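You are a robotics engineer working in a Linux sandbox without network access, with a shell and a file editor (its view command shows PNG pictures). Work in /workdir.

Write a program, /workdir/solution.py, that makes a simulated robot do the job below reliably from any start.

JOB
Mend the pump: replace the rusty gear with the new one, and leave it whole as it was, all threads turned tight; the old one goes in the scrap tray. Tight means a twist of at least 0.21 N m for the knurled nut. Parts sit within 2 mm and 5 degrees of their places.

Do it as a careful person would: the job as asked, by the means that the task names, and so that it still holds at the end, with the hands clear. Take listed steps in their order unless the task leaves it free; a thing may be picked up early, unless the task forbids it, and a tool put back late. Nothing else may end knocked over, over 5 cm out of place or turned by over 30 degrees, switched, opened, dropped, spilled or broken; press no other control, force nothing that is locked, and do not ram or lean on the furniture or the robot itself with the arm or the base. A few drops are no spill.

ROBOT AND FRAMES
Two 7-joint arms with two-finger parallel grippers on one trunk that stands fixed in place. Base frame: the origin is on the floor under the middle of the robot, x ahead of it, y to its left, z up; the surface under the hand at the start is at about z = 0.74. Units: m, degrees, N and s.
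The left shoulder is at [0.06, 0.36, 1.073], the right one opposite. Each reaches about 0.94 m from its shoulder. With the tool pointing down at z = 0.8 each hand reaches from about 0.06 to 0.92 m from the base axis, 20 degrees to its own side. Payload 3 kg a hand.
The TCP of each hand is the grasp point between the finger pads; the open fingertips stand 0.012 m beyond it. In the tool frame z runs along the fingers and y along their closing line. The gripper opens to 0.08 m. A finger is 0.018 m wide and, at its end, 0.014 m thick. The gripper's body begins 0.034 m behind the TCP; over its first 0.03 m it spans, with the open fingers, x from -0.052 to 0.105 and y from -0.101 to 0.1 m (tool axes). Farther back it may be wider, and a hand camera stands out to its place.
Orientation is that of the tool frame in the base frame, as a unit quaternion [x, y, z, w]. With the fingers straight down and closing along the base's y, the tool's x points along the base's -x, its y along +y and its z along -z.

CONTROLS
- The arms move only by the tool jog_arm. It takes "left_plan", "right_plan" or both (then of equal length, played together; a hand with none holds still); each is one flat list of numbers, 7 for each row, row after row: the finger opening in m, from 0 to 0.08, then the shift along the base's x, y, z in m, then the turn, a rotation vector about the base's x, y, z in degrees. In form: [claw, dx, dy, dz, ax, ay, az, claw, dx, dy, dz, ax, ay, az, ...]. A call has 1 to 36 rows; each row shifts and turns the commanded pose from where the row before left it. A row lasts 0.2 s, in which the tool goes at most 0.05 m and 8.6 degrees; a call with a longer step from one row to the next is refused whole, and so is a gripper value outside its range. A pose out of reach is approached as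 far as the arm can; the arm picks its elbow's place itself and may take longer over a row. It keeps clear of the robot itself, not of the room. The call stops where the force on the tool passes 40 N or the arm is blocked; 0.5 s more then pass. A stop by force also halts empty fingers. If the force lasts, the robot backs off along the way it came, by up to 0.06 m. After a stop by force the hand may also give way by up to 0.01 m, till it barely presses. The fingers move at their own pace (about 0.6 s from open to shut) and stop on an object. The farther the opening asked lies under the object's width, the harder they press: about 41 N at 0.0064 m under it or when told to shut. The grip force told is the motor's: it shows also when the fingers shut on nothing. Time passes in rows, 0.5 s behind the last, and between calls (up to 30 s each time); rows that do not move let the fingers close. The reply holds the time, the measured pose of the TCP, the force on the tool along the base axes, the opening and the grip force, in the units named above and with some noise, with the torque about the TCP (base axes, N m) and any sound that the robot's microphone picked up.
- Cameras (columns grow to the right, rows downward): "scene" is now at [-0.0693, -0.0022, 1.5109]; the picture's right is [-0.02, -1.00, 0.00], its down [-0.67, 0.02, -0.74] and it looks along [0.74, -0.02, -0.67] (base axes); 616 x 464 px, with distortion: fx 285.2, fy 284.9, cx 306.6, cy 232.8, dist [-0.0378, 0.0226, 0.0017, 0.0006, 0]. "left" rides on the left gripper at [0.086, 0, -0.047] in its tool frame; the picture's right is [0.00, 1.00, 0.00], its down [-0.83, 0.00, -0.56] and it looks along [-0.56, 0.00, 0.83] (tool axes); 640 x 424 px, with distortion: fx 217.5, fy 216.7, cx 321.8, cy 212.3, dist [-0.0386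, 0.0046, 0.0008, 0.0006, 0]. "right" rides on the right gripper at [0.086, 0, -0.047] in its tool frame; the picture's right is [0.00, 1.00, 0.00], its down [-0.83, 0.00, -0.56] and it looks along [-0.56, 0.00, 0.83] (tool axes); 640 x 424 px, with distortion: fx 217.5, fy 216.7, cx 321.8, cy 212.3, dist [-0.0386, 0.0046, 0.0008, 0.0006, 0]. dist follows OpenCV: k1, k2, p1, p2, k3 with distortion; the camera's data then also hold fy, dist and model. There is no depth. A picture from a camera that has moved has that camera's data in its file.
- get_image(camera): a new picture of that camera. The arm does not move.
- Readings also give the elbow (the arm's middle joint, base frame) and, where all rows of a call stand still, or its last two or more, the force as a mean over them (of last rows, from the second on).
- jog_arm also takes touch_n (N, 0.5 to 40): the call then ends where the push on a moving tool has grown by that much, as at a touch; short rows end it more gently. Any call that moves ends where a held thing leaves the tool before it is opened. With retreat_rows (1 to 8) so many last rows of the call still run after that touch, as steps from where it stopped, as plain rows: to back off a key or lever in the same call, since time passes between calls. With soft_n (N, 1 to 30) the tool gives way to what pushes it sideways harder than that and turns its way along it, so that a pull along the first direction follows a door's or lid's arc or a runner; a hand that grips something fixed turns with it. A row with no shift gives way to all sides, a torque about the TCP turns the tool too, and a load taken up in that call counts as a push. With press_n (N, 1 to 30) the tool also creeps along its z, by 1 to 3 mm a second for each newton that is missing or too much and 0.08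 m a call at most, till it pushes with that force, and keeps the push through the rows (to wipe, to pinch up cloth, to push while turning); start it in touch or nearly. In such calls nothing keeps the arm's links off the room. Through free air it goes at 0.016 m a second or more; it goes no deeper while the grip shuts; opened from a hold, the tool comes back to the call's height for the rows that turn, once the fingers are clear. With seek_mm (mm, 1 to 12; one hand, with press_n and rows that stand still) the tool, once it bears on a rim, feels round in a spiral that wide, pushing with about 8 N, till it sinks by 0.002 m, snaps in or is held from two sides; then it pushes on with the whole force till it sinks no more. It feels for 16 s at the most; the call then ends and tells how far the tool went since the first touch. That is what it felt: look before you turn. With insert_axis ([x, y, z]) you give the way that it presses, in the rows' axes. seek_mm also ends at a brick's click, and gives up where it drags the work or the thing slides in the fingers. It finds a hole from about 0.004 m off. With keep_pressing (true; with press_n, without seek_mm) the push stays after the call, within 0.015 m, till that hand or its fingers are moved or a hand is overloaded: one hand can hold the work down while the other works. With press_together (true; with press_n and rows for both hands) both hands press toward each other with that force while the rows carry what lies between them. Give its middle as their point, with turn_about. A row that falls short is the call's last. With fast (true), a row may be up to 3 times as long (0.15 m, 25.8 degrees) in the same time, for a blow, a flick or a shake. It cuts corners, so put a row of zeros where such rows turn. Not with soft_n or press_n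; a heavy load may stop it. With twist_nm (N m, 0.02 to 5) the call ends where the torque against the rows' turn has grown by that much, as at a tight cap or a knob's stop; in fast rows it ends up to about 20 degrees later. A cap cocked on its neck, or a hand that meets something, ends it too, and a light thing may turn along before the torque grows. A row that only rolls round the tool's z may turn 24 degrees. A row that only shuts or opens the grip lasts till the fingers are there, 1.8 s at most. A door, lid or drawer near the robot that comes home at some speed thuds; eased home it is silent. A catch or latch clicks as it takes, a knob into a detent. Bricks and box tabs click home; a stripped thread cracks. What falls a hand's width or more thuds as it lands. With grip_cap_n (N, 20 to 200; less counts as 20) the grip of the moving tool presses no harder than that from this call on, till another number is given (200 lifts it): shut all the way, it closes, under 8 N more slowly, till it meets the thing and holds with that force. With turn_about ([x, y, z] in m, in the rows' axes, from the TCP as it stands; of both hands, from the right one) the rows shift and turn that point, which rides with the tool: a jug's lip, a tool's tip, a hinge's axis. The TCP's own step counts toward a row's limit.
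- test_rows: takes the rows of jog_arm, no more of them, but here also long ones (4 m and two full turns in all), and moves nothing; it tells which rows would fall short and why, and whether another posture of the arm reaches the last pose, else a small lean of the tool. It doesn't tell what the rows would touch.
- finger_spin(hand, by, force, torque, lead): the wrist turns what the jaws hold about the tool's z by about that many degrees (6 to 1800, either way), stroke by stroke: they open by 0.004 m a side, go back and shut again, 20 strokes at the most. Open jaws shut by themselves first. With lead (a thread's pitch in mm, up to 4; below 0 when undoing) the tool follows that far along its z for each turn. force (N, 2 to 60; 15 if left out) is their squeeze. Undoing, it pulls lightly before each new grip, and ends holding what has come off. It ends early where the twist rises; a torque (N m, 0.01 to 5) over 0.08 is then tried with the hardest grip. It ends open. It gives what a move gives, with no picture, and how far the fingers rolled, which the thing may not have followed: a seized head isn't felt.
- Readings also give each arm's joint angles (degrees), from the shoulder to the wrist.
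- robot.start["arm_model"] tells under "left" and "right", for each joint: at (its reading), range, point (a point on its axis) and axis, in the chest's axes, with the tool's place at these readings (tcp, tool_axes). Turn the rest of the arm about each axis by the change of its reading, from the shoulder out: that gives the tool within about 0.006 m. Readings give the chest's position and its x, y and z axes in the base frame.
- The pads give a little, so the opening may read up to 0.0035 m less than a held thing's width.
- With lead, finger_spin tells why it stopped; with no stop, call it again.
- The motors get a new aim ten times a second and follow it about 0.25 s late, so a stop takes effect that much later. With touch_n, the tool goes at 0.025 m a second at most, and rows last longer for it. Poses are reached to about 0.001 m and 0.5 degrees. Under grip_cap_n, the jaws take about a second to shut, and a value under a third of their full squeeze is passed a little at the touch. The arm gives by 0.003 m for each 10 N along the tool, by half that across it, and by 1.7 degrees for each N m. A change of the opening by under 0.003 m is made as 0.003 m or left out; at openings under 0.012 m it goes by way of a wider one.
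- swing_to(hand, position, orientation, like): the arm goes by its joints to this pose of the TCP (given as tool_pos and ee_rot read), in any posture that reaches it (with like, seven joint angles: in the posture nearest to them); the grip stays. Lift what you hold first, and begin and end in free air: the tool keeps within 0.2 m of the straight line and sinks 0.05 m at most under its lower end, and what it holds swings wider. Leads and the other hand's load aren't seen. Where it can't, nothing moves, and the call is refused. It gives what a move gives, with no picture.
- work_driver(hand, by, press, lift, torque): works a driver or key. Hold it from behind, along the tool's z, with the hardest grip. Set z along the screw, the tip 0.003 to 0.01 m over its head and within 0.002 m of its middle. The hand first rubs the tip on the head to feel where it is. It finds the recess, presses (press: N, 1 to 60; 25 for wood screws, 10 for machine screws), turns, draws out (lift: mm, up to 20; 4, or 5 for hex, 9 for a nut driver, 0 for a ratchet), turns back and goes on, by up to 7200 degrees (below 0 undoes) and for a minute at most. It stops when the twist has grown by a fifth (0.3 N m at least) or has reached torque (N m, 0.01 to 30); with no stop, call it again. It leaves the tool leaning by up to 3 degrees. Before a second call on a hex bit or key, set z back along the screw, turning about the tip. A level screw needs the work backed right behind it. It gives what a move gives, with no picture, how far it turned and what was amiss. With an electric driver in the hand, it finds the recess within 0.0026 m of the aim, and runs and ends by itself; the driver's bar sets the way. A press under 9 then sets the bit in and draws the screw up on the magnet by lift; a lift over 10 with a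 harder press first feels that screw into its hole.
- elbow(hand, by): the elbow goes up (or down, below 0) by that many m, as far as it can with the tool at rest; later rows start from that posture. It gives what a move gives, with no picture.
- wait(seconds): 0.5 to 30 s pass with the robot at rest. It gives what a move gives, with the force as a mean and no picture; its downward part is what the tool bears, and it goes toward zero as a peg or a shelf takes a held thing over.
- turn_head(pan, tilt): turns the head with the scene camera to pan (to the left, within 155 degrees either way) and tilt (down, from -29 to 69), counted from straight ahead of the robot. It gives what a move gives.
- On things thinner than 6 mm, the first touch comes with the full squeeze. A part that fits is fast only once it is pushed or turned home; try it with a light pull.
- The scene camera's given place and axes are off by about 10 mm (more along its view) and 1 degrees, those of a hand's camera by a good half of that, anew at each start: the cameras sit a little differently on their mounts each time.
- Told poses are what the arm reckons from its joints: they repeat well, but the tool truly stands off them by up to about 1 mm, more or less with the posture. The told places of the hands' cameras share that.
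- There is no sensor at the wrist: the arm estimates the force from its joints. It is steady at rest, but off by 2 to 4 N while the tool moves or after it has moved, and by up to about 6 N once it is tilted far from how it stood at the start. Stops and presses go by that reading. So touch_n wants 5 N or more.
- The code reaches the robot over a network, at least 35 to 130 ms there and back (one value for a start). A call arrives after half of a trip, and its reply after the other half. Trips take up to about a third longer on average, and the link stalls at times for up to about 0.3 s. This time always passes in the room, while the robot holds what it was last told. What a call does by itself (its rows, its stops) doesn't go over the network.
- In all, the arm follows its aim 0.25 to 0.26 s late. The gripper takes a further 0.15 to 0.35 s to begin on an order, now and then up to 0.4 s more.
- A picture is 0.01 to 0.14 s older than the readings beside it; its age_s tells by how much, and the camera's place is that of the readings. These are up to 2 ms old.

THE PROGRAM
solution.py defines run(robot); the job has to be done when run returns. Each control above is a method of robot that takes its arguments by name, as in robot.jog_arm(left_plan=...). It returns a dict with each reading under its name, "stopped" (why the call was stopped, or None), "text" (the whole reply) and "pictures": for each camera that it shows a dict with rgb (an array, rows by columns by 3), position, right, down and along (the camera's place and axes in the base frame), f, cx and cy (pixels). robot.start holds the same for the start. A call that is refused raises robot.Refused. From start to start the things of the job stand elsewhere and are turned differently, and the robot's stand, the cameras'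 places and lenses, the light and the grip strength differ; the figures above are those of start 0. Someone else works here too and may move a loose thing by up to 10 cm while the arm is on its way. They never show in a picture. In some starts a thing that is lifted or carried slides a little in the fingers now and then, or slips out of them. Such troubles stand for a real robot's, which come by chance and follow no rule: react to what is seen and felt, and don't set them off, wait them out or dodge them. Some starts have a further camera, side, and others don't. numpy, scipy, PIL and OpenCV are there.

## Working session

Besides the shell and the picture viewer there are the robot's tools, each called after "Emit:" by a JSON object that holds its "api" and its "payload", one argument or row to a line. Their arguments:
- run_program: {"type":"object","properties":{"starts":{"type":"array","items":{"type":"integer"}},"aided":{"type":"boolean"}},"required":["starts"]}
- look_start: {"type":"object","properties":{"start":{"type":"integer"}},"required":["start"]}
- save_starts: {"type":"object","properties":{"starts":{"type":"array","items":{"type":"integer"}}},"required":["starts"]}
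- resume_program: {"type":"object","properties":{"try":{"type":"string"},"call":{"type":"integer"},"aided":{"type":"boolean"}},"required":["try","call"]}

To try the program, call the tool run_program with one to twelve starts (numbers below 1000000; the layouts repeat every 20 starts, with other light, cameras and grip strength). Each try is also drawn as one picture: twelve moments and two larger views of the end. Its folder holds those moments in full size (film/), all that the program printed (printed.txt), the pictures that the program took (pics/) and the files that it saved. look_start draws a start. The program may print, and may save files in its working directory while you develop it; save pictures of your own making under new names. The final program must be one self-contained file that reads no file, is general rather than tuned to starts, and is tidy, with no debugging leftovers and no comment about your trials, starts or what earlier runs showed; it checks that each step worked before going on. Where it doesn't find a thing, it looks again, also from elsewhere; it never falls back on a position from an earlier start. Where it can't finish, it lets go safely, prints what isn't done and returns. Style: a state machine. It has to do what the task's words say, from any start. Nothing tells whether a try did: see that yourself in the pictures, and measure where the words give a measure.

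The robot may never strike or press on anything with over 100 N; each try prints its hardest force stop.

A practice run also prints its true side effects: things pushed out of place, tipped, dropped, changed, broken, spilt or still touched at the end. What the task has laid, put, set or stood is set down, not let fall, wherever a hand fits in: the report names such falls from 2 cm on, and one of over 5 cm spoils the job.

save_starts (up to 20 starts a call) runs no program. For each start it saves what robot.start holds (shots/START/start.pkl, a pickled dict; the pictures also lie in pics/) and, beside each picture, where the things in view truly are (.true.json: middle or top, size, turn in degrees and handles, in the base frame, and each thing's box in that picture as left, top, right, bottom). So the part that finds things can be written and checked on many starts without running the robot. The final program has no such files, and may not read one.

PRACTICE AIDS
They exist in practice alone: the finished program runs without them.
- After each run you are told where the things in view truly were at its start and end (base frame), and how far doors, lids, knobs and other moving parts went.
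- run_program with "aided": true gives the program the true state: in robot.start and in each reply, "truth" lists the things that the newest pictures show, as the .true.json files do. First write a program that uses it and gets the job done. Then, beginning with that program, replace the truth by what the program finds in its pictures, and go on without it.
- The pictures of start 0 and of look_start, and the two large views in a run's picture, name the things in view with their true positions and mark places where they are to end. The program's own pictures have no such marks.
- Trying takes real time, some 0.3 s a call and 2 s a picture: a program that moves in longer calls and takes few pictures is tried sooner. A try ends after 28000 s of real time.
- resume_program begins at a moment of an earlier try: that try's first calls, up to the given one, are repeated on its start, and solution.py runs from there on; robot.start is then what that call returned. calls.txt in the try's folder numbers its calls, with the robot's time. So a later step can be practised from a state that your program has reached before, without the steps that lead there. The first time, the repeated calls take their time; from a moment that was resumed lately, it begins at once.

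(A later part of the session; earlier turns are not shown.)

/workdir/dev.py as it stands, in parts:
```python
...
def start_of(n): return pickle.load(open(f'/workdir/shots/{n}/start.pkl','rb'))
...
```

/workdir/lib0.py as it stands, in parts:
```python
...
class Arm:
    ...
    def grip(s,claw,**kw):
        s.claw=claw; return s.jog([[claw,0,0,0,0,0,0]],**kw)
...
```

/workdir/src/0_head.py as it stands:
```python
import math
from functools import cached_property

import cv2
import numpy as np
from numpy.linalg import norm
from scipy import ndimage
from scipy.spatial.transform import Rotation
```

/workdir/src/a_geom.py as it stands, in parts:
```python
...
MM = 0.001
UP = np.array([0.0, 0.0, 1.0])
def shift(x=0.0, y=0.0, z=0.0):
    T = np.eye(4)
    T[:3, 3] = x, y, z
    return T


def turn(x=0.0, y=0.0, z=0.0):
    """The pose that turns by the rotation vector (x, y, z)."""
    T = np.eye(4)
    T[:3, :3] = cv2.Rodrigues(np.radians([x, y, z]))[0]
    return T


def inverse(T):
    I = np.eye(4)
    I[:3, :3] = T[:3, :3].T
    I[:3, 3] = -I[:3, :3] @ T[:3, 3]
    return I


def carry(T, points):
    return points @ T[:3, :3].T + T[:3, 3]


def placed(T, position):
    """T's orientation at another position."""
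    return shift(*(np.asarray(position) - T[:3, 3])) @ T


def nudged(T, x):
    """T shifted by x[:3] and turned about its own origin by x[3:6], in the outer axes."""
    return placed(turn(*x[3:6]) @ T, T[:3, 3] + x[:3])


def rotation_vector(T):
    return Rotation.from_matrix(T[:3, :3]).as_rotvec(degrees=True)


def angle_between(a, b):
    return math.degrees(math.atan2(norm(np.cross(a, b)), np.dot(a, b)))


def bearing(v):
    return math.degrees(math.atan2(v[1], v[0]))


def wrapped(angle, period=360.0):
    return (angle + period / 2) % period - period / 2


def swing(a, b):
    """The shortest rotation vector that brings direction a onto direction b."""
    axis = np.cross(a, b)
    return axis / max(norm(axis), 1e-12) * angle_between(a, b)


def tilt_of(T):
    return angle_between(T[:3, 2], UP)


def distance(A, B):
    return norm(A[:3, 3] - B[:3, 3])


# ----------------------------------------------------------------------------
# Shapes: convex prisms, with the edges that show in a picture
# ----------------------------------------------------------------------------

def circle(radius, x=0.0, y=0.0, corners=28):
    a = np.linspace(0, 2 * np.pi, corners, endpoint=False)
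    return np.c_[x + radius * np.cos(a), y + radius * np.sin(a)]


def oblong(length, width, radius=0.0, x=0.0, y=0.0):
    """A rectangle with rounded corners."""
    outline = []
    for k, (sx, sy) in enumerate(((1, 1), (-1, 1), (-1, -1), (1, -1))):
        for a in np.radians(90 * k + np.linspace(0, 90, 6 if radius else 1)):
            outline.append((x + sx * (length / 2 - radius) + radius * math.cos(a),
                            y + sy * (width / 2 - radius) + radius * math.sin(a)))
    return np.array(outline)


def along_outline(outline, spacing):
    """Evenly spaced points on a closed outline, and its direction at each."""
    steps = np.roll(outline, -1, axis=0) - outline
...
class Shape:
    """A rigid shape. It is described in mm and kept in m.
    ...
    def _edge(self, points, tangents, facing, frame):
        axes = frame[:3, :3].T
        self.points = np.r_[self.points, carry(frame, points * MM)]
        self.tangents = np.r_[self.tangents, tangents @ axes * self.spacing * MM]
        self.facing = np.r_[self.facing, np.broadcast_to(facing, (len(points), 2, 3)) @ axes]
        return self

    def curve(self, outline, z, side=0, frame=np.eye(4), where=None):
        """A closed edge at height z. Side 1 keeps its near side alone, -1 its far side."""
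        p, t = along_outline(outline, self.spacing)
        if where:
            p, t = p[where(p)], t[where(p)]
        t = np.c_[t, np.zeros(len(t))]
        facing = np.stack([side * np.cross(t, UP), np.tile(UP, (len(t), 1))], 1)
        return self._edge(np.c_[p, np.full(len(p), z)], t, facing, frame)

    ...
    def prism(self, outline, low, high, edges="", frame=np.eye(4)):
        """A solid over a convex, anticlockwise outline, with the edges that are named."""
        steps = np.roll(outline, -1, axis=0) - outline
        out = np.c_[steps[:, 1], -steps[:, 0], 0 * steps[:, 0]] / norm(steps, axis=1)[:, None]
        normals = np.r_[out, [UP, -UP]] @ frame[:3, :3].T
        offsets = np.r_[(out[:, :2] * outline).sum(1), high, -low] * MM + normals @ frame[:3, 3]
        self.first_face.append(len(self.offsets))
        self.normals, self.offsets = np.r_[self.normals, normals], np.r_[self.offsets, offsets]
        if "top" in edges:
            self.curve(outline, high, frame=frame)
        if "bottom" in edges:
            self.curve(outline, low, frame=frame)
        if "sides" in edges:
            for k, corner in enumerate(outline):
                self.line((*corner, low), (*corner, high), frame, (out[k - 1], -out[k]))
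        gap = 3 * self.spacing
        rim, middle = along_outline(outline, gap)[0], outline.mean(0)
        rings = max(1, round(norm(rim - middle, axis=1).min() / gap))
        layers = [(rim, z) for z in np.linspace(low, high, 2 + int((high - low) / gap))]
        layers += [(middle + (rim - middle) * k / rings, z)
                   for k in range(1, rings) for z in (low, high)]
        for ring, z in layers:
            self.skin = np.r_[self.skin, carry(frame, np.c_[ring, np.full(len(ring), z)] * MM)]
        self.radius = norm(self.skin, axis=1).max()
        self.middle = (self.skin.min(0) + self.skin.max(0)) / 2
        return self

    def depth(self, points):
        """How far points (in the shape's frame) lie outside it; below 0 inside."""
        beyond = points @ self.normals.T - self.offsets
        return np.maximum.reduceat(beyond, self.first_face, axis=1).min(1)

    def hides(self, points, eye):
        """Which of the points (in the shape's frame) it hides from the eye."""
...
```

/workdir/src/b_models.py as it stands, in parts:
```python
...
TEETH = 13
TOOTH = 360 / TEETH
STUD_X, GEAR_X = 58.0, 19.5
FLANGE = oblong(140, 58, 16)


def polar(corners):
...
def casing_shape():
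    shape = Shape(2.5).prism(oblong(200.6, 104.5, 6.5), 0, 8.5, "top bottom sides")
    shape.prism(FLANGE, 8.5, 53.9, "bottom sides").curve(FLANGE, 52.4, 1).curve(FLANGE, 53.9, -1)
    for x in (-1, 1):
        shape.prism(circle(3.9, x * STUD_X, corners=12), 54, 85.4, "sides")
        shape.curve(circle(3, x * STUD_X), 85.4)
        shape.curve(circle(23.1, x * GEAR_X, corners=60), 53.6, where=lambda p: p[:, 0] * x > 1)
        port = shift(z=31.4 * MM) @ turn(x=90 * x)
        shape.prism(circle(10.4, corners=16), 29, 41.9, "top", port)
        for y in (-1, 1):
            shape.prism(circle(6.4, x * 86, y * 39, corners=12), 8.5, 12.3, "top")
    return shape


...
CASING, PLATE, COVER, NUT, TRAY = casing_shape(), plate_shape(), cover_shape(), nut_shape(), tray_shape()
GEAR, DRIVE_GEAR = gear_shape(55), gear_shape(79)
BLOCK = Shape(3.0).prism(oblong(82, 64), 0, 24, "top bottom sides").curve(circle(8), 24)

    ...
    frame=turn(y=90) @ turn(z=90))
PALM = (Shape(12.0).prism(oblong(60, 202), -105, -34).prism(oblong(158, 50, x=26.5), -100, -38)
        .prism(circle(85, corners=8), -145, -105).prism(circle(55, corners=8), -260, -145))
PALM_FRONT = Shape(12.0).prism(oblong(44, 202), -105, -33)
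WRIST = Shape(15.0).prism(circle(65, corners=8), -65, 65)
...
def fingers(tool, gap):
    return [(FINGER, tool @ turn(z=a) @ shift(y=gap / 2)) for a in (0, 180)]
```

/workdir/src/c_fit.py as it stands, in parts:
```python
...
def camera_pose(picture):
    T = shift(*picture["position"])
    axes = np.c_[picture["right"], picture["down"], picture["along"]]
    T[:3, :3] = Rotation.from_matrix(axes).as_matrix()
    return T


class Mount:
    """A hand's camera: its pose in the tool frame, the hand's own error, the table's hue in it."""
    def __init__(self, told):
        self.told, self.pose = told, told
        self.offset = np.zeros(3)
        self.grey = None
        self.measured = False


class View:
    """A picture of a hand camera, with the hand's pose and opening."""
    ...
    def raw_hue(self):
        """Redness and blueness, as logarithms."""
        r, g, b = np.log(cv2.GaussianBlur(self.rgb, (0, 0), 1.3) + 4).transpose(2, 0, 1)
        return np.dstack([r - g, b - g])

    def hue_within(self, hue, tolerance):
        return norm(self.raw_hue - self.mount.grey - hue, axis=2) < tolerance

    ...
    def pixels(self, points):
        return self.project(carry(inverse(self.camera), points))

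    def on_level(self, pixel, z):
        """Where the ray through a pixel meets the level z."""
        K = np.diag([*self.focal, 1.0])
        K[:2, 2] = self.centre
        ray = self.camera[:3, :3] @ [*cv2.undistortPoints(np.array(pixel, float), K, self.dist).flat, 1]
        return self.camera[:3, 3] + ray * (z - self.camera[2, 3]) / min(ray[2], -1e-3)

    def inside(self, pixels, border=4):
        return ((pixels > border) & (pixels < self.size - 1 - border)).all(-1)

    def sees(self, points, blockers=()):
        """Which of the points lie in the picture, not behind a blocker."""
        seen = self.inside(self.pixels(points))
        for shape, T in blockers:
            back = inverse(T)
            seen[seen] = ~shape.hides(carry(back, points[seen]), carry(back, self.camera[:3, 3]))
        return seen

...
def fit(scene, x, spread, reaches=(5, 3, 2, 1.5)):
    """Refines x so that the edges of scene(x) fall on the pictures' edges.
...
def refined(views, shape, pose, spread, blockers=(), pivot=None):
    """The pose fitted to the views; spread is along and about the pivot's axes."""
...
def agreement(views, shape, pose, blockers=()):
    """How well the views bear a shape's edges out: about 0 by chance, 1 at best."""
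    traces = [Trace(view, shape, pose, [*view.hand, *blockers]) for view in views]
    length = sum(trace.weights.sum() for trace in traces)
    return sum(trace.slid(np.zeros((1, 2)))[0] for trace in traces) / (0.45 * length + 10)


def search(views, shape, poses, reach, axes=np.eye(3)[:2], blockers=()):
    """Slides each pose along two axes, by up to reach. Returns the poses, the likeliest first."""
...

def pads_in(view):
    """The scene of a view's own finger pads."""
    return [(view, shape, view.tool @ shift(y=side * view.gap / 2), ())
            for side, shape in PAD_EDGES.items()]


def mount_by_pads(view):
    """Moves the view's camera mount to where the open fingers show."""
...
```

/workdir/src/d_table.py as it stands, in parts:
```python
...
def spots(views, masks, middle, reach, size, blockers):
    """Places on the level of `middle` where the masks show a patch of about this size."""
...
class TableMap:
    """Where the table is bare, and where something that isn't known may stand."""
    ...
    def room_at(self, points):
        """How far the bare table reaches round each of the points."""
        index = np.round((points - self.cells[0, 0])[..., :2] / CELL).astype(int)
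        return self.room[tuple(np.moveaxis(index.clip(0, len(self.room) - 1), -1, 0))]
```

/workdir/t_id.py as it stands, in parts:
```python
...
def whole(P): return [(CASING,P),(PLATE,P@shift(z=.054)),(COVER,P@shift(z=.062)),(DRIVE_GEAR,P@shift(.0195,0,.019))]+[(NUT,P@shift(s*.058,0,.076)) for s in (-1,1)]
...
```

View /workdir/v/a.png

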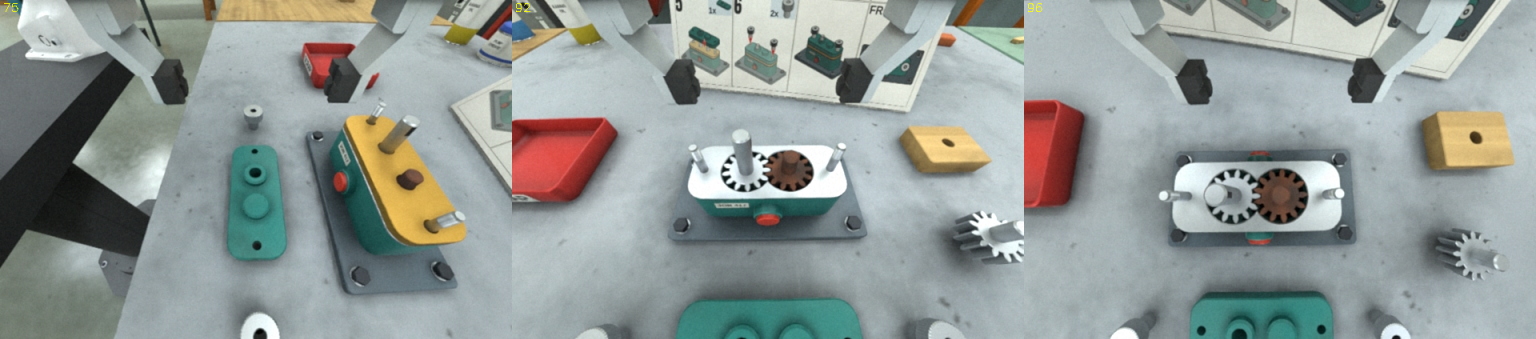

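```bash
cd /workdir && python3 - <<'E'
import re
def sub(f,a,b,c=1):
    s=open(f).read(); assert a in s,(f,a); open(f,'w').write(s.replace(a,b,c))
sub('src/0_head.py','import math\nfrom functools','import math\nfrom enum import Enum, auto\nfrom functools')
sub('src/0_head.py','from scipy.spatial.transform import Rotation\n','from scipy.spatial import cKDTree\nfrom scipy.spatial.transform import Rotation\n')
sub('src/a_geom.py','''    def depth(self, points):
        """How far points (in the shape's frame) lie outside it; below 0 inside."""
        beyond = points @ self.normals.T - self.offsets
''','''    def distances(self, points, widened=0.0):
        """How far points (in the shape's frame) lie outside it at least; below 0 inside."""
        beyond = points @ self.normals.T - self.offsets - widened * norm(self.normals[:, :2], axis=1)
''')
sub('src/a_geom.py','''def angle_between(a, b):
    return math.degrees(math.atan2(norm(np.cross(a, b)), np.dot(a, b)))
''','''def angle_between(a, b):
    cosine = np.dot(a, b) / max(norm(a) * norm(b), 1e-12)
    return math.degrees(math.acos(min(max(cosine, -1), 1)))
''')
sub('src/a_geom.py','''def swing(a, b):
    """The shortest rotation vector that brings direction a onto direction b."""
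    axis = np.cross(a, b)
    return axis / max(norm(axis), 1e-12) * angle_between(a, b)


''','')
sub('src/a_geom.py','''def distance(A, B):
    return norm(A[:3, 3] - B[:3, 3])
''','''def distance(A, B):
    return norm(A[:3, 3] - B[:3, 3])


def twist_between(A, B):
    return norm(rotation_vector(inverse(A) @ B))


def at_height(point, z):
    return np.array([point[0], point[1], z])


def raised_to(T, z):
    return shift(z=max(z - T[2, 3], 0)) @ T


def stance(position, yaw, lean=(0, 0)):
    """A tool pose: pointing down, turned by yaw, then leaning by a level rotation vector."""
    return shift(*position) @ turn(*lean) @ turn(z=yaw) @ np.diag([-1.0, 1, -1, 1])


def lean_of(tool):
    axis = np.array([tool[1, 2], -tool[0, 2]])
    return axis / max(norm(axis), 1e-9) * angle_between(tool[:3, 2], -UP)
''')
sub('src/b_models.py','shape.prism(FLANGE, 8.5, 53.9, "bottom sides").curve(FLANGE, 52.4, 1)','shape.prism(FLANGE, 8.5, 52.4, "bottom sides").curve(FLANGE, 52.4, 1)')
sub('src/b_models.py','STUD_X, GEAR_X = 58.0, 19.5\n','''STUD_X, GEAR_X = 58.0, 19.5
GEAR_Z, PLATE_Z, COVER_Z, NUT_Z = 19.0, 54.0, 62.0, 76.0
PITCH, THREAD = 1.25 * MM, 8 * MM
''')
sub('src/b_models.py','''PALM = (Shape(12.0).prism(oblong(60, 202), -105, -34).prism(oblong(158, 50, x=26.5), -100, -38)
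        .prism(circle(85, corners=8), -145, -105).prism(circle(55, corners=8), -260, -145))
''','''PALM = (Shape(12.0).prism(oblong(60, 202), -105, -34).prism(oblong(144, 50, x=18), -100, -38)
        .prism(oblong(20, 50, x=98), -100, -48)
        .prism(circle(85, corners=8), -145, -105).prism(circle(55, corners=8), -260, -145))
''')
sub('src/b_models.py','''BLOCK = Shape(3.0)''','''SHAFT = Shape(1.3).prism(circle(7, corners=20), 35, 77.8, "top sides")
BLOCK = Shape(3.0)''')
sub('src/c_fit.py','''        self.grey = None
        self.measured = False
''','''        self.grey = np.zeros(2)
''')
sub('src/c_fit.py','''def pads_in(view):''','''def best_fits(views, shape, poses, reach, spread, blockers=()):
    """The likeliest poses near the given ones, each unlike the others, fitted to the views."""
    leaders = []
    for _, pose in search(views, shape, poses, reach, blockers=blockers):
        if len(leaders) < 6 and all(twist_between(pose, other) > 28 for other in leaders):
            leaders.append(pose)
    return [refined(views, shape, pose, spread, blockers) for pose in leaders]


def pads_in(view):''')
E
cat > src/e_things.py <<'E'
# ----------------------------------------------------------------------------
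# Things: how they look, how they may lie, and how they can be gripped
# ----------------------------------------------------------------------------

# Hues are redness and blueness against the table's, with a tolerance.
STEEL, TEAL, BRASS = ((0, 0), 0.1), ((-0.6, -0.06), 0.36), ((0.3, -0.8), 0.4)
RUST, RED, WOOD = ((0.42, -0.2), 0.28), ((1.1, -0.1), 0.5), ((0.25, -0.47), 0.17)


class Thing:
    """A loose thing. `rests` are the tilts that it can lie at, `period` is its symmetry."""

    rests = (0,)

    def __init__(self, name, shape, size, look, period, seat=None):
        self.name, self.shape, self.size, self.look, self.period = name, shape, size * MM, look, period
        self.pose = self.seat = seat

    @property
    def middle(self):
        return carry(self.pose, self.shape.middle)

    @property
    def on_pump(self):
        """Whether it is in or over its seat."""
        return self.pose is not None and norm((self.pose - self.seat)[:2, 3]) < 8 * MM

    @property
    def seated(self):
        return self.on_pump and self.matches(self.pose, self.seat)

    @property
    def entry(self):
        """The pose to which it goes down by itself."""
        return self.seat

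    def matches(self, pose, wanted):
        miss = (pose - wanted)[:3, 3]
        return norm(miss[:2]) < 2 * MM and abs(miss[2]) < 1.3 * MM and self.askew(pose, wanted) < 3

    def askew(self, pose, wanted):
        return twist_between(pose, wanted)

    def alike(self, pose):
        """The poses that are as good as this one."""
        return [pose]

    def spun(self, pose):
        """The poses that it may have been turned to by a touch."""
        return [pose @ turn(z=a) for a in (0, -3, 3)]

    def may_enter(self, grip):
        """Whether it can be put in its seat from this pose in the tool frame."""
        return True

    def mask(self, view):
        return view.hue_within(*self.look) & ~view.bare

    def likeness(self, views, pose, blockers):
        """How well the views show it at this pose, by its edges and its hue."""
        skin, hits = carry(pose, self.shape.skin), []
        for view in views:
            x, y = view.pixels(skin[view.sees(skin, [*view.hand, *blockers])]).astype(int).T
            hits.extend(view.hue_within(*self.look)[y, x])
        return agreement(views, self.shape, pose, blockers) * min(1, 2.5 * sum(hits) / (len(hits) + 1))

    def lying(self, point, yaw, tilt=0.0, spin=0.0):
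        """Its pose at rest on a level, with its middle above a point of that level."""
        T = turn(z=yaw) @ turn(y=tilt) @ turn(z=spin)
        lowest = carry(T, self.shape.skin)[:, 2].min() if tilt else 0
        return placed(T, point - [*carry(T, self.shape.middle)[:2], lowest])

    def rest_poses(self, point):
        poses = []
        for tilt in self.rests:
            yaws = np.arange(0, 360, 12.0) if tilt % 180 else np.arange(0, self.period, 5.0)
            poses += [self.lying(point, yaw, tilt, self.period / 2) for yaw in yaws]
        return poses

    def set_poses(self, point, tilt, grip):
        """The poses in which a hand with this grip may set it down at a point."""
        spin = 90 - bearing(grip[1, :3])
        return [self.lying(point, yaw, tilt, spin + flip)
                for flip in ((0, 180) if tilt else (0,)) for yaw in np.arange(0, 360, 30.0)]


class Grasp:
    """A way to take a thing: the tool in the thing's frame, and the width that it closes on."""

    def __init__(self, tool, width, slack, drawback):
        self.tool, self.drawback = tool, drawback
        self.width, self.opening = width * MM, (width + slack) * MM


class Flange(Thing):
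    """The cover or the wear plate, taken across its width."""

    def __init__(self, name, shape, look, period, seat, grip_height):
        super().__init__(name, shape, 80, look, period, seat)
        self.grip_height = grip_height

    def grasps(self):
        return [Grasp(stance((x * MM, 0, self.grip_height * MM), yaw), 58, 20, abs(x))
                for x in (0, -20, 20, -40, 40) for yaw in (0, 180)]


class Round(Thing):
    """A gear or a nut, taken across its axis with the closing line level."""

    def holds(self, slant):
        """Height, width and slack of its grips, for a tool at this angle to its axis."""
        raise NotImplementedError

    def askew(self, pose, wanted):
        return angle_between(pose[:3, 2], wanted[:3, 2])

    def grasps(self):
        axis = self.pose[:3, 2]
        standing = norm(axis[:2]) < 0.15
        yaws = np.arange(0, 360, 15.0) if standing else bearing(axis) + np.array([0, 180])
        found = []
        for yaw in yaws:
            for lean in np.arange(-50, 51, 10.0 if standing else 5.0):
                tool = inverse(self.pose) @ stance((0, 0, 0), yaw) @ turn(y=lean)
                slant = angle_between(tool[:3, 2], -UP)
                found += [Grasp(placed(tool, height * MM * UP), width, slack, abs(lean) + slant)
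                          for height, width, slack in self.holds(slant)]
        return found


class Gear(Round):
    rests = (0, 43, 90, 127, 180)

    def __init__(self, name, look, seat):
        super().__init__(name, GEAR, 45, look, TOOTH, seat)

    def holds(self, slant):
        a = math.radians(slant)
        by_shaft = [(36.8 + 12 * math.cos(a) + 9 * math.sin(a), 14, 16)] if slant <= 90 else []
        return by_shaft + ([(24.5, 44, 16)] if tilt_of(self.pose) > 20 else [])

    def alike(self, pose):
        return [pose @ turn(z=k * TOOTH) for k in range(TEETH)]

    def spun(self, pose):
        return [pose @ turn(z=a * TOOTH / 7) for a in range(-3, 4)]


class Nut(Round):
    rests = (0, 90, 180)

    def __init__(self, name, seat):
        super().__init__(name, NUT, 28, STEEL, 5.0, seat)
        self.tight, self.jammed = True, False

    @property
    def entry(self):
        return self.seat @ shift(z=THREAD)

    def holds(self, slant):
        return [(26.5, 28, 11)]

    def alike(self, pose):
        return [pose @ turn(z=a) for a in np.arange(0, 360, 15.0)]

    def spun(self, pose):
        return [pose]

    def may_enter(self, grip):
        return norm(grip[:2, 3]) < 1.5 * MM and angle_between(grip[:3, 2], -UP) < 4
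E
cat > src/f_hand.py <<'E'
# ----------------------------------------------------------------------------
# A hand
# ----------------------------------------------------------------------------

OPEN = 0.08


class Trouble(Exception):
    """A step did not go as it should."""


def eased(length):
    """The shares of a way, row by row, that is `length` rows long at full pace."""
    count = 1
    while True:
        pace = np.minimum(np.minimum(np.arange(count) + 1, count - np.arange(count)), 3) / 3
        if pace.sum() >= length:
            return np.cumsum(pace) / pace.sum()
        count += 1


class Hand:
    """An arm with its gripper and camera. `aim` is where the tool was last sent."""

    def __init__(self, robot, name):
        self.robot, self.name, self.readings = robot, name, robot.start
        model = robot.start["arm_model"][name]
        self.shoulder = robot.start["chest position"] + np.dot(model["point"][0], robot.start["chest axes"])
        rolls = -np.dot(model["axis"][6], model["tool_axes"][2]) * np.array(model["range"][6])
        self.mid_roll, self.roll_span = rolls.mean(), np.ptp(rolls) / 2 - 9
        self.mount = Mount(inverse(self.told) @ camera_pose(self.picture()))
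        self.aim, self.claw = self.told, OPEN
        self.load = self.grip = None

    def reading(self, key):
        return self.readings[f"{self.name}_{key}"]

    @property
    def gap(self):
        return self.reading("finger_gap")

    @property
    def told(self):
        T = shift(*self.reading("tool_pos"))
        T[:3, :3] = Rotation.from_quat(self.reading("ee_rot")).as_matrix()
        return T

    @property
    def pose(self):
        return shift(*self.mount.offset) @ self.told

    def picture(self):
        return self.robot.get_image(camera=self.name)["pictures"][self.name]

    def look(self):
        return View(self.picture(), self.mount, self.reading("tool_pos"), self.gap)

    # What the arm can do

    def mid_yaw(self, position):
        return bearing(position - self.shoulder) + self.mid_roll

    def yaws(self, position, step):
        """The yaws that the wrist can take at a position."""
        count = round(2 * self.roll_span / step) + 1
        return self.mid_yaw(position) + np.linspace(1 - self.roll_span, self.roll_span - 1, count)

    def yaw_of(self, tool):
        """The yaw of a tool pose, counted the way the wrist has to roll to it."""
        middle = self.mid_yaw(tool[:3, 3])
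        return middle + wrapped(bearing(-(turn(*-lean_of(tool)) @ tool)[:3, 0]) - middle)

    def wrist(self, tool):
        along = tool[:3, 2]
        back = tool[:3, 3] - 0.21 * along
        inward = self.shoulder - back
        inward -= along * (inward @ along)
        return back + 0.088 * inward / norm(inward)

    def reaches(self, tool):
        lean = norm(lean_of(tool))
        return (lean < 58 and 0.27 < norm(self.wrist(tool) - self.shoulder) < 0.705
                and abs(self.yaw_of(tool) - self.mid_yaw(tool[:3, 3])) < self.roll_span - lean / 2)

    def parts(self, tool, gap):
        """The hand's solids at a pose, each with the room that it needs at its sides."""
        return [(PALM, tool, 6 * MM), *[(*finger, 3 * MM) for finger in fingers(tool, gap)],
                (WRIST, shift(*self.wrist(tool)), 0)]

    def way(self, start, end, step=0.04, swing=8.0):
        """The poses, row by row, of a straight move."""
        a, b = (np.r_[T[:3, 3], self.yaw_of(T), lean_of(T)] for T in (start, end))
        length = max(norm((b - a)[:3]) / step, norm((b - a)[3:]) / swing)
        return [stance(c[:3], c[3], c[4:]) for c in a + np.outer(eased(length), b - a)]

    def rows(self, poses, **pace):
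        """The rows from the aim through the poses, with a rest at each."""
        path = [self.aim]
        for pose in poses:
            path += [*self.way(path[-1], pose, **pace), pose]
        return [[self.claw, *(b - a)[:3, 3], *rotation_vector(b @ inverse(a))]
                for a, b in zip(path, path[1:])]

    def plan(self, rows):
        return {f"{self.name}_plan": [float(number) for row in rows for number in row]}

    def can_pass(self, *poses):
        rows = self.rows(poses, step=1.0, swing=100.0)
        return "fall short" not in self.robot.test_rows(**self.plan(rows))["text"]

    # Moves

    def jog(self, rows, **stops):
        """Plays rows. Returns whether they ran to their end."""
        for first in range(0, len(rows), 36):
            self.readings = self.robot.jog_arm(**self.plan(rows[first:first + 36]), **stops)
            if self.readings["stopped"]:
                self.aim = self.pose
                return False
        return True

    def move(self, *poses, step=0.04, swing=8.0, **stops):
        """Leads the tool through the poses. Returns whether it got there without a stop."""
        rows = self.rows(poses, step=step, swing=swing)
        self.aim = poses[-1]
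        return self.jog(rows, **stops)

    def go(self, *poses, **pace):
        """Moves through free air, and takes up what the arm falls short at the end."""
        for _ in range(3):
            if not self.move(*poses, **pace):
                raise Trouble(f"the {self.name} hand was stopped: {self.readings['stopped']}")
            if distance(self.pose, poses[-1]) < 0.6 * MM and twist_between(self.pose, poses[-1]) < 0.5:
                return
            self.aim, poses = self.pose, poses[-1:]
        if distance(self.pose, poses[-1]) > 2 * MM or twist_between(self.pose, poses[-1]) > 2:
            raise Trouble(f"the {self.name} hand does not get where it is sent")
        self.aim = poses[-1]

    def set_fingers(self, opening):
        self.claw = opening
        self.jog([[opening] + [0] * 6])
E
cat > src/g_bench.py <<'E'
# ----------------------------------------------------------------------------
# What is known of the bench, and what can be done there
# ----------------------------------------------------------------------------

SURE, LIKELY = 0.45, 0.3    # likeness of a thing that is found
MARGIN = 0.015              # the room that a travelling hand keeps


class Obstacles:
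    """Points on everything that a hand has to keep off."""

    def __init__(self, solids, table):
        self.solid_points = np.concatenate([carry(T, shape.skin) for shape, T in solids])
        self.points, self.level = np.r_[self.solid_points, table.bank], table.z

    def leave_room(self, parts, margin=0.0):
        if any(carry(T, shape.skin)[:, 2].min() < self.level + margin for shape, T, _ in parts):
            return False
        for shape, T, widened in parts:
            near = self.points[norm(self.points - T[:3, 3], axis=1) < shape.radius + 2 * (margin + widened)]
            if len(near) and shape.distances(carry(inverse(T), near), widened).min() < margin:
                return False
        return True


class Bench:
    """The pump, its parts and the things round it. A new bench has the pump whole."""

    def __init__(self, pump):
        def seat(x, z):
            return pump @ shift(x * MM, 0, z * MM)

        self.pump, self.table = pump, TableMap(pump[:3, 3])
        self.drive, self.drive_shape = seat(GEAR_X, GEAR_Z) @ turn(z=180), SHAFT
        self.rusty = Gear("rusty gear", RUST, seat(-GEAR_X, GEAR_Z) @ turn(z=180))
        self.new = Gear("new gear", STEEL, self.rusty.seat)
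        self.new.pose = None
        self.plate = Flange("wear plate", PLATE, BRASS, 180, seat(0, PLATE_Z), 12.7)
        self.cover = Flange("cover", COVER, TEAL, 360, seat(0, COVER_Z), 13.5)
        self.nuts = [Nut("far nut", seat(-STUD_X, NUT_Z)), Nut("shaft-side nut", seat(STUD_X, NUT_Z))]
        self.tray, self.block = Thing("tray", TRAY, 110, RED, 180), Thing("block", BLOCK, 65, WOOD, 180)
        self.parts = [self.rusty, self.new, self.plate, self.cover, *self.nuts]
        self.things = [*self.parts, self.tray, self.block]

    def solids(self, without=None):
        return [(CASING, self.pump), (self.drive_shape, self.drive)] + [
            (thing.shape, thing.pose) for thing in self.things
            if thing is not without and thing.pose is not None]

    def outside(self):
        """The solids that show on the whole pump."""
        return [solid for solid in self.solids(self.rusty)]

    def obstacles(self, without=None):
        return Obstacles(self.solids(without), self.table)

    def is_done(self, part):
        if part is self.rusty:
            if self.tray.pose is None:
                return False
            return bool((abs(carry(inverse(self.tray.pose), part.middle)) < (0.068, 0.053, 0.04)).all())
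        return part.seated and (part not in self.nuts or part.tight)

    # Finding things

    def leads(self, thing, views):
        """Points on the table at which the views show something like the thing."""
        level = self.pump[:3, 3] + thing.shape.middle[2] * UP
        found = spots(views, [thing.mask(view) for view in views], level, 0.6, thing.size,
                      self.solids(thing))
        return [p for p in found if self.table.room_at(circle(thing.size, *p[:2])).max() > 0.01]

    def level_at(self, point, without):
        """The height at which a thing would lie at this point."""
        points = self.obstacles(without).solid_points
        return points[norm((points - point)[:, :2], axis=1) < 6 * MM, 2].max(initial=self.table.z)

    def guesses(self, thing, point):
        """Sets of poses that a thing near this point may have, and how far they may be off."""
        if thing.pose is not None and norm((thing.middle - point)[:2]) < 0.02:
            yield thing.spun(thing.pose), 0.008
        if thing.seat is not None and norm((thing.seat[:3, 3] - point)[:2]) < 0.03:
            yield [pose @ shift(z=z * MM) for pose in thing.spun(thing.seat) for z in range(0, 36, 2)], 0.004
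        yield thing.rest_poses(at_height(point, self.level_at(point, thing))), 0.01 + thing.size / 3

    def identify(self, thing, views, point):
        """Looks for a thing near a point in the views. Notes its pose, if it is there."""
        blockers, best, found = self.solids(thing), LIKELY, None
        for poses, reach in self.guesses(thing, point):
            for pose in best_fits(views, thing.shape, poses, reach, [0.004, 0.004, 0.002, 2, 2, 6], blockers):
                likeness = thing.likeness(views, pose, blockers)
                if likeness > best:
                    best, found = likeness, pose
            if best > SURE:
                break
        if found is not None:
            known = thing.pose is not None
            if known and thing.period == 180 and twist_between(found, thing.pose) > 90:
                found = found @ turn(z=180)
            thing.pose = found
        return found is not None

    def confirm(self, thing, view):
        """Checks in one view that a thing is still where it was found, and refines its place."""
        blockers, spread = self.solids(thing), [0.004, 0.004, 1e-5, 0.01, 0.01, 3]
        pose = best_fits([view], thing.shape, [thing.pose], 0.006, spread, blockers)[0]
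        there = thing.likeness([view], pose, blockers) > LIKELY
        if there:
            thing.pose = pose
        return there

    def read_teeth(self, view, blockers):
        """Turns the new gear's seat so that its teeth go between the drive gear's."""
        blockers = [(CASING, self.pump), *blockers]
        drive = best_fits([view], DRIVE_GEAR, self.new.spun(self.drive), 0.0015,
                          [0.001, 0.001, 1e-5, 0.01, 0.01, 5], blockers)[0]
        if agreement([view], DRIVE_GEAR, drive, blockers) > LIKELY:
            turned = wrapped(bearing(drive[:3, 0]) - bearing(self.drive[:3, 0]), TOOTH)
            self.drive, self.new.seat = self.drive @ turn(z=turned), self.new.seat @ turn(z=-turned)

    def viewpoint(self, hand, point, earlier, lowest, without):
        """A tool pose from which the camera sees a point well, from a side that is new."""
        inward = at_height(hand.shoulder - point, 0)
        options = []
        for back in (0, 0.04, 0.08, 0.13, 0.2):
            for height in lowest + np.array([0, 0.03, 0.07, 0.12, 0.2]):
                position = point + back * inward / norm(inward) + height * UP
                for yaw in hand.yaws(position, 25):
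                    tool = stance(position, yaw)
                    camera = tool @ hand.mount.pose
                    ray = point - camera[:3, 3]
                    apart = min([40] + [angle_between(ray, point - v.camera[:3, 3]) for v in earlier])
                    aside = max(angle_between(ray, camera[:3, 2]) - 20, 0)
                    roll = abs(yaw - hand.yaw_of(hand.aim))
                    options.append((300 * norm(ray) + aside - apart + roll / 25, tool, camera[:3, 3]))
        obstacles, solids = self.obstacles(), self.solids(without)
        for _, tool, eye in sorted(options, key=lambda option: option[0]):
            if hand.reaches(tool) and obstacles.leave_room(hand.parts(tool, OPEN), MARGIN):
                if not any(shape.hides(carry(inverse(T), point[None]), carry(inverse(T), eye))[0]
                           for shape, T in solids):
                    return tool
        return None

    # Places and grasps

    def parking(self, thing, hands):
        """Free points on the table within reach of the hands, the nearest first."""
        points = self.table.cells[::5, ::5].reshape(-1, 3)
        points = points[self.table.room_at(points) > thing.shape.radius + 0.012]
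        solid = self.obstacles(thing).solid_points
        points = points[cKDTree(solid[:, :2]).query(points[:, :2])[0] > thing.shape.radius + 0.04]
        if thing is not self.new and self.new.pose is not None:
            points = points[norm(points - self.new.middle, axis=1) > thing.shape.radius + 0.1]
        for hand in hands:
            points = points[abs(norm((points - hand.shoulder)[:, :2], axis=1) - 0.56) < 0.16]
        chosen = []
        for point in points[np.argsort(norm(points - thing.middle, axis=1))]:
            if len(chosen) < 8 and all(norm(point - other) > 0.05 for other in chosen):
                chosen.append(point)
        return chosen

    def in_tray(self):
        return [carry(self.tray.pose, np.array([x, y, 4]) * MM)
                for x, y in ((0, 0), (30, 0), (-30, 0), (30, 18), (-30, 18), (30, -18), (-30, -18))]

    @staticmethod
    def landing(hand, grip, opening, choices, yaw, obstacles):
        """The first pose out of sets of choices to which a hand with this grip can take a thing."""
        for poses in choices:
            options = [(pose, pose @ inverse(grip)) for pose in poses]
            for pose, tool in sorted(options, key=lambda option: abs(hand.yaw_of(option[1]) - yaw)):
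                if hand.reaches(tool) and obstacles.leave_room(hand.parts(tool, opening)):
                    return pose
        return None
E
```

```text
(no output)
```

```bash
cd /workdir && python3 - <<'E'
def sub(f,a,b,c=1):
    s=open(f).read(); assert a in s,(f,a); open(f,'w').write(s.replace(a,b,c))
sub('src/g_bench.py','''        self.drive, self.drive_shape = seat(GEAR_X, GEAR_Z) @ turn(z=180), SHAFT
''','''        self.drive = seat(GEAR_X, GEAR_Z) @ turn(z=180)
''')
sub('src/g_bench.py','(self.drive_shape, self.drive)','(SHAFT, self.drive)')
sub('src/g_bench.py','''    def outside(self):
        """The solids that show on the whole pump."""
        return [solid for solid in self.solids(self.rusty)]

''','')
sub('src/g_bench.py','''class Obstacles:''','''def pump_in(views, poses, reach):
    """The whole pump's pose near one of these, or None."""
    found = best_fits(views, PUMP, poses, reach, [0.01, 0.01, 0.002, 0.01, 0.01, 4], count=3)
    likeness = [agreement(views, PUMP, pose) for pose in found]
    return found[np.argmax(likeness)] if max(likeness) > 0.2 else None


def spot_pump(view):
    """The whole pump's pose from one view, or None."""
    middle = view.on_level(view.centre, TABLE_Z + 0.05)
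    for point in spots([view], [view.hue_within(*TEAL)], middle, 0.6, 0.09, ())[:4]:
        poses = [shift(*at_height(point, TABLE_Z)) @ turn(z=yaw) for yaw in range(0, 360, 5)]
        pump = pump_in([view], poses, 0.04)
        if pump is not None:
            return pump
    return None


def calibrate(views, pump):
    """Fits a camera's mount and the pump's pose to views from several sides. Returns that pose."""
    mount, first = views[0].mount, views[0].mount.pose

    def moved(x):
        return nudged(pump, np.r_[x[6:9], 0, 0, x[9]])

    def scene(x):
        mount.pose = nudged(first, x)
        return [(view, PUMP, moved(x), view.hand) for view in views] + pads_in(views[0])

    return moved(fit(scene, np.zeros(10), [0.003] * 3 + [0.7] * 3 + [0.005] * 3 + [2], (6, 5, 4, 3, 2, 1.5)))


def set_grey(view, pump):
    """Takes the table's hue in a camera from a ring round the pump."""
    ring = np.c_[np.r_[circle(0.13, corners=60), circle(0.15, corners=60)], np.zeros(120)]
    ring = carry(pump, ring)
    x, y = view.pixels(ring[view.sees(ring, [*view.hand, (PUMP, pump)])]).astype(int).T
    view.mount.grey = np.median(view.raw_hue[y, x], axis=0)


class Obstacles:''')
sub('src/g_bench.py','''SURE, LIKELY''','''TABLE_Z = 0.74              # about; the pump's foot tells it exactly
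SURE, LIKELY''')
sub('src/c_fit.py','''def best_fits(views, shape, poses, reach, spread, blockers=()):''','''def best_fits(views, shape, poses, reach, spread, blockers=(), count=6):''')
sub('src/c_fit.py','len(leaders) < 6','len(leaders) < count')
sub('src/a_geom.py','''        self.first_face.append(len(self.offsets))
        self.normals, self.offsets = np.r_[self.normals, normals], np.r_[self.offsets, offsets]
''','''        self._faces(normals, offsets, [0])
''')
sub('src/a_geom.py','''    def curve(self,''','''    def _faces(self, normals, offsets, first_face):
        self.first_face += [len(self.offsets) + k for k in first_face]
        self.normals, self.offsets = np.r_[self.normals, normals], np.r_[self.offsets, offsets]

    def _cover(self, points):
        self.skin = np.r_[self.skin, points]
        self.radius = norm(self.skin, axis=1).max()
        self.middle = (self.skin.min(0) + self.skin.max(0)) / 2
        return self

    def join(self, other, x, z):
        """Adds another shape, shifted along x and z."""
        by = np.array([x, 0, z]) * MM
        self._faces(other.normals, other.offsets + other.normals @ by, other.first_face)
        self._edge((other.points + by) / MM, other.tangents / (self.spacing * MM), other.facing, np.eye(4))
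        return self._cover(other.skin + by)

    def curve(self,''')
sub('src/a_geom.py','''        for ring, z in layers:
            self.skin = np.r_[self.skin, carry(frame, np.c_[ring, np.full(len(ring), z)] * MM)]
        self.radius = norm(self.skin, axis=1).max()
        self.middle = (self.skin.min(0) + self.skin.max(0)) / 2
        return self
''','''        skin = np.concatenate([np.c_[ring, np.full(len(ring), z)] for ring, z in layers])
        return self._cover(carry(frame, skin * MM))
''')
sub('src/b_models.py','''BLOCK = Shape(3.0)''','''PUMP = (Shape(2.5).join(CASING, 0, 0).join(SHAFT, GEAR_X, GEAR_Z).join(PLATE, 0, PLATE_Z)
        .join(COVER, 0, COVER_Z).join(NUT, -STUD_X, NUT_Z).join(NUT, STUD_X, NUT_Z))
BLOCK = Shape(3.0)''')
E
cat > t_pump.py <<'E'
from dev import *
np.set_printoptions(precision=4,suppress=True,linewidth=190)
for n in range(20):
    s=start_of(n); T={t['name']:t for f in glob.glob(f'shots/{n}/pics/*.true.json') for t in json.load(open(f))['things']}
    o=''
    for h in ('right','left'):
        t=time.time(); m=Mount(told(n,h)); v=View(s['pictures'][h],m,s[h+'_tool_pos'],s[h+'_finger_gap']); mount_by_pads(v); m.grey=np.median(v.raw_hue,axis=(0,1))
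        P=spot_pump(v)
        o+=f' | {h[0]} '+('none' if P is None else f'{((P[:3,3]-[*T["wear plate"]["centre"][:2],.74])*1e3).round()} {bearing(P[:3,0]):.0f} {agreement([v],PUMP,P):.2f}')+f' {time.time()-t:.0f}s'
    print(n,o,flush=True)
E
python3 t_pump.py
```

```text
0  | r [ 3. -2. -1.] 89 0.60 2s | l [ -3. -42.   0.] -90 0.20 2s
1  | r [-1. -2.  0.] 90 0.54 2s | l [  7. -87.   0.] -79 0.20 3s
2  | r [-2.  1.  2.] 90 0.50 2s | l [ 582. -119.    0.] 145 0.22 2s
3  | r [-3. -3.  0.] 90 0.45 2s | l none 5s
4  | r [-2. -0.  0.] 90 0.50 2s | l [-3. -1. -0.] -90 0.46 2s
5  | r [ 1. -1. -0.] 90 0.45 2s | l [-1. -1.  0.] 90 0.65 5s
6  | r [-1. -5. -1.] 90 0.49 2s | l [350. 130.   0.] -33 0.21 5s
7  | r [-2.  1. -1.] 90 0.59 1s | l none 4s
8  | r [-1. -2.  0.] 90 0.48 2s | l [ 1.  1. -1.] -90 0.44 2s
9  | r [ 0. -1.  2.] 90 0.50 2s | l [307. -72.   0.] 150 0.23 4s
10  | r [ 2. -2. -0.] -90 0.54 2s | l [252.  32.   0.] 153 0.22 5s
11  | r [-4. -0.  1.] 90 0.45 2s | l none 5s
12  | r [-3.  1.  0.] 90 0.53 2s | l [468. 696.  -0.] 41 0.21 4s
13  | r [-1.  2.  0.] 91 0.55 3s | l [ 7. -3.  0.] 83 0.23 1s
14  | r [-3. -1. -1.] 90 0.48 1s | l none 4s
15  | r [ 3. -5.  1.] 89 0.52 1s | l [ 21. -82.  -1.] 121 0.20 1s
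16  | r [ 1. -5. -1.] 89 0.55 3s | l [  0. -47.  -0.] 109 0.20 2s
17  | r [1. 0. 1.] 90 0.45 2s | l [ -2. -47.   0.] -89 0.26 2s
18  | r [-3. -1. -0.] 91 0.55 1s | l [ 184. -184.   -1.] -46 0.21 5s
19  | r [-1.  2.  1.] -90 0.49 1s | l none 4s
```

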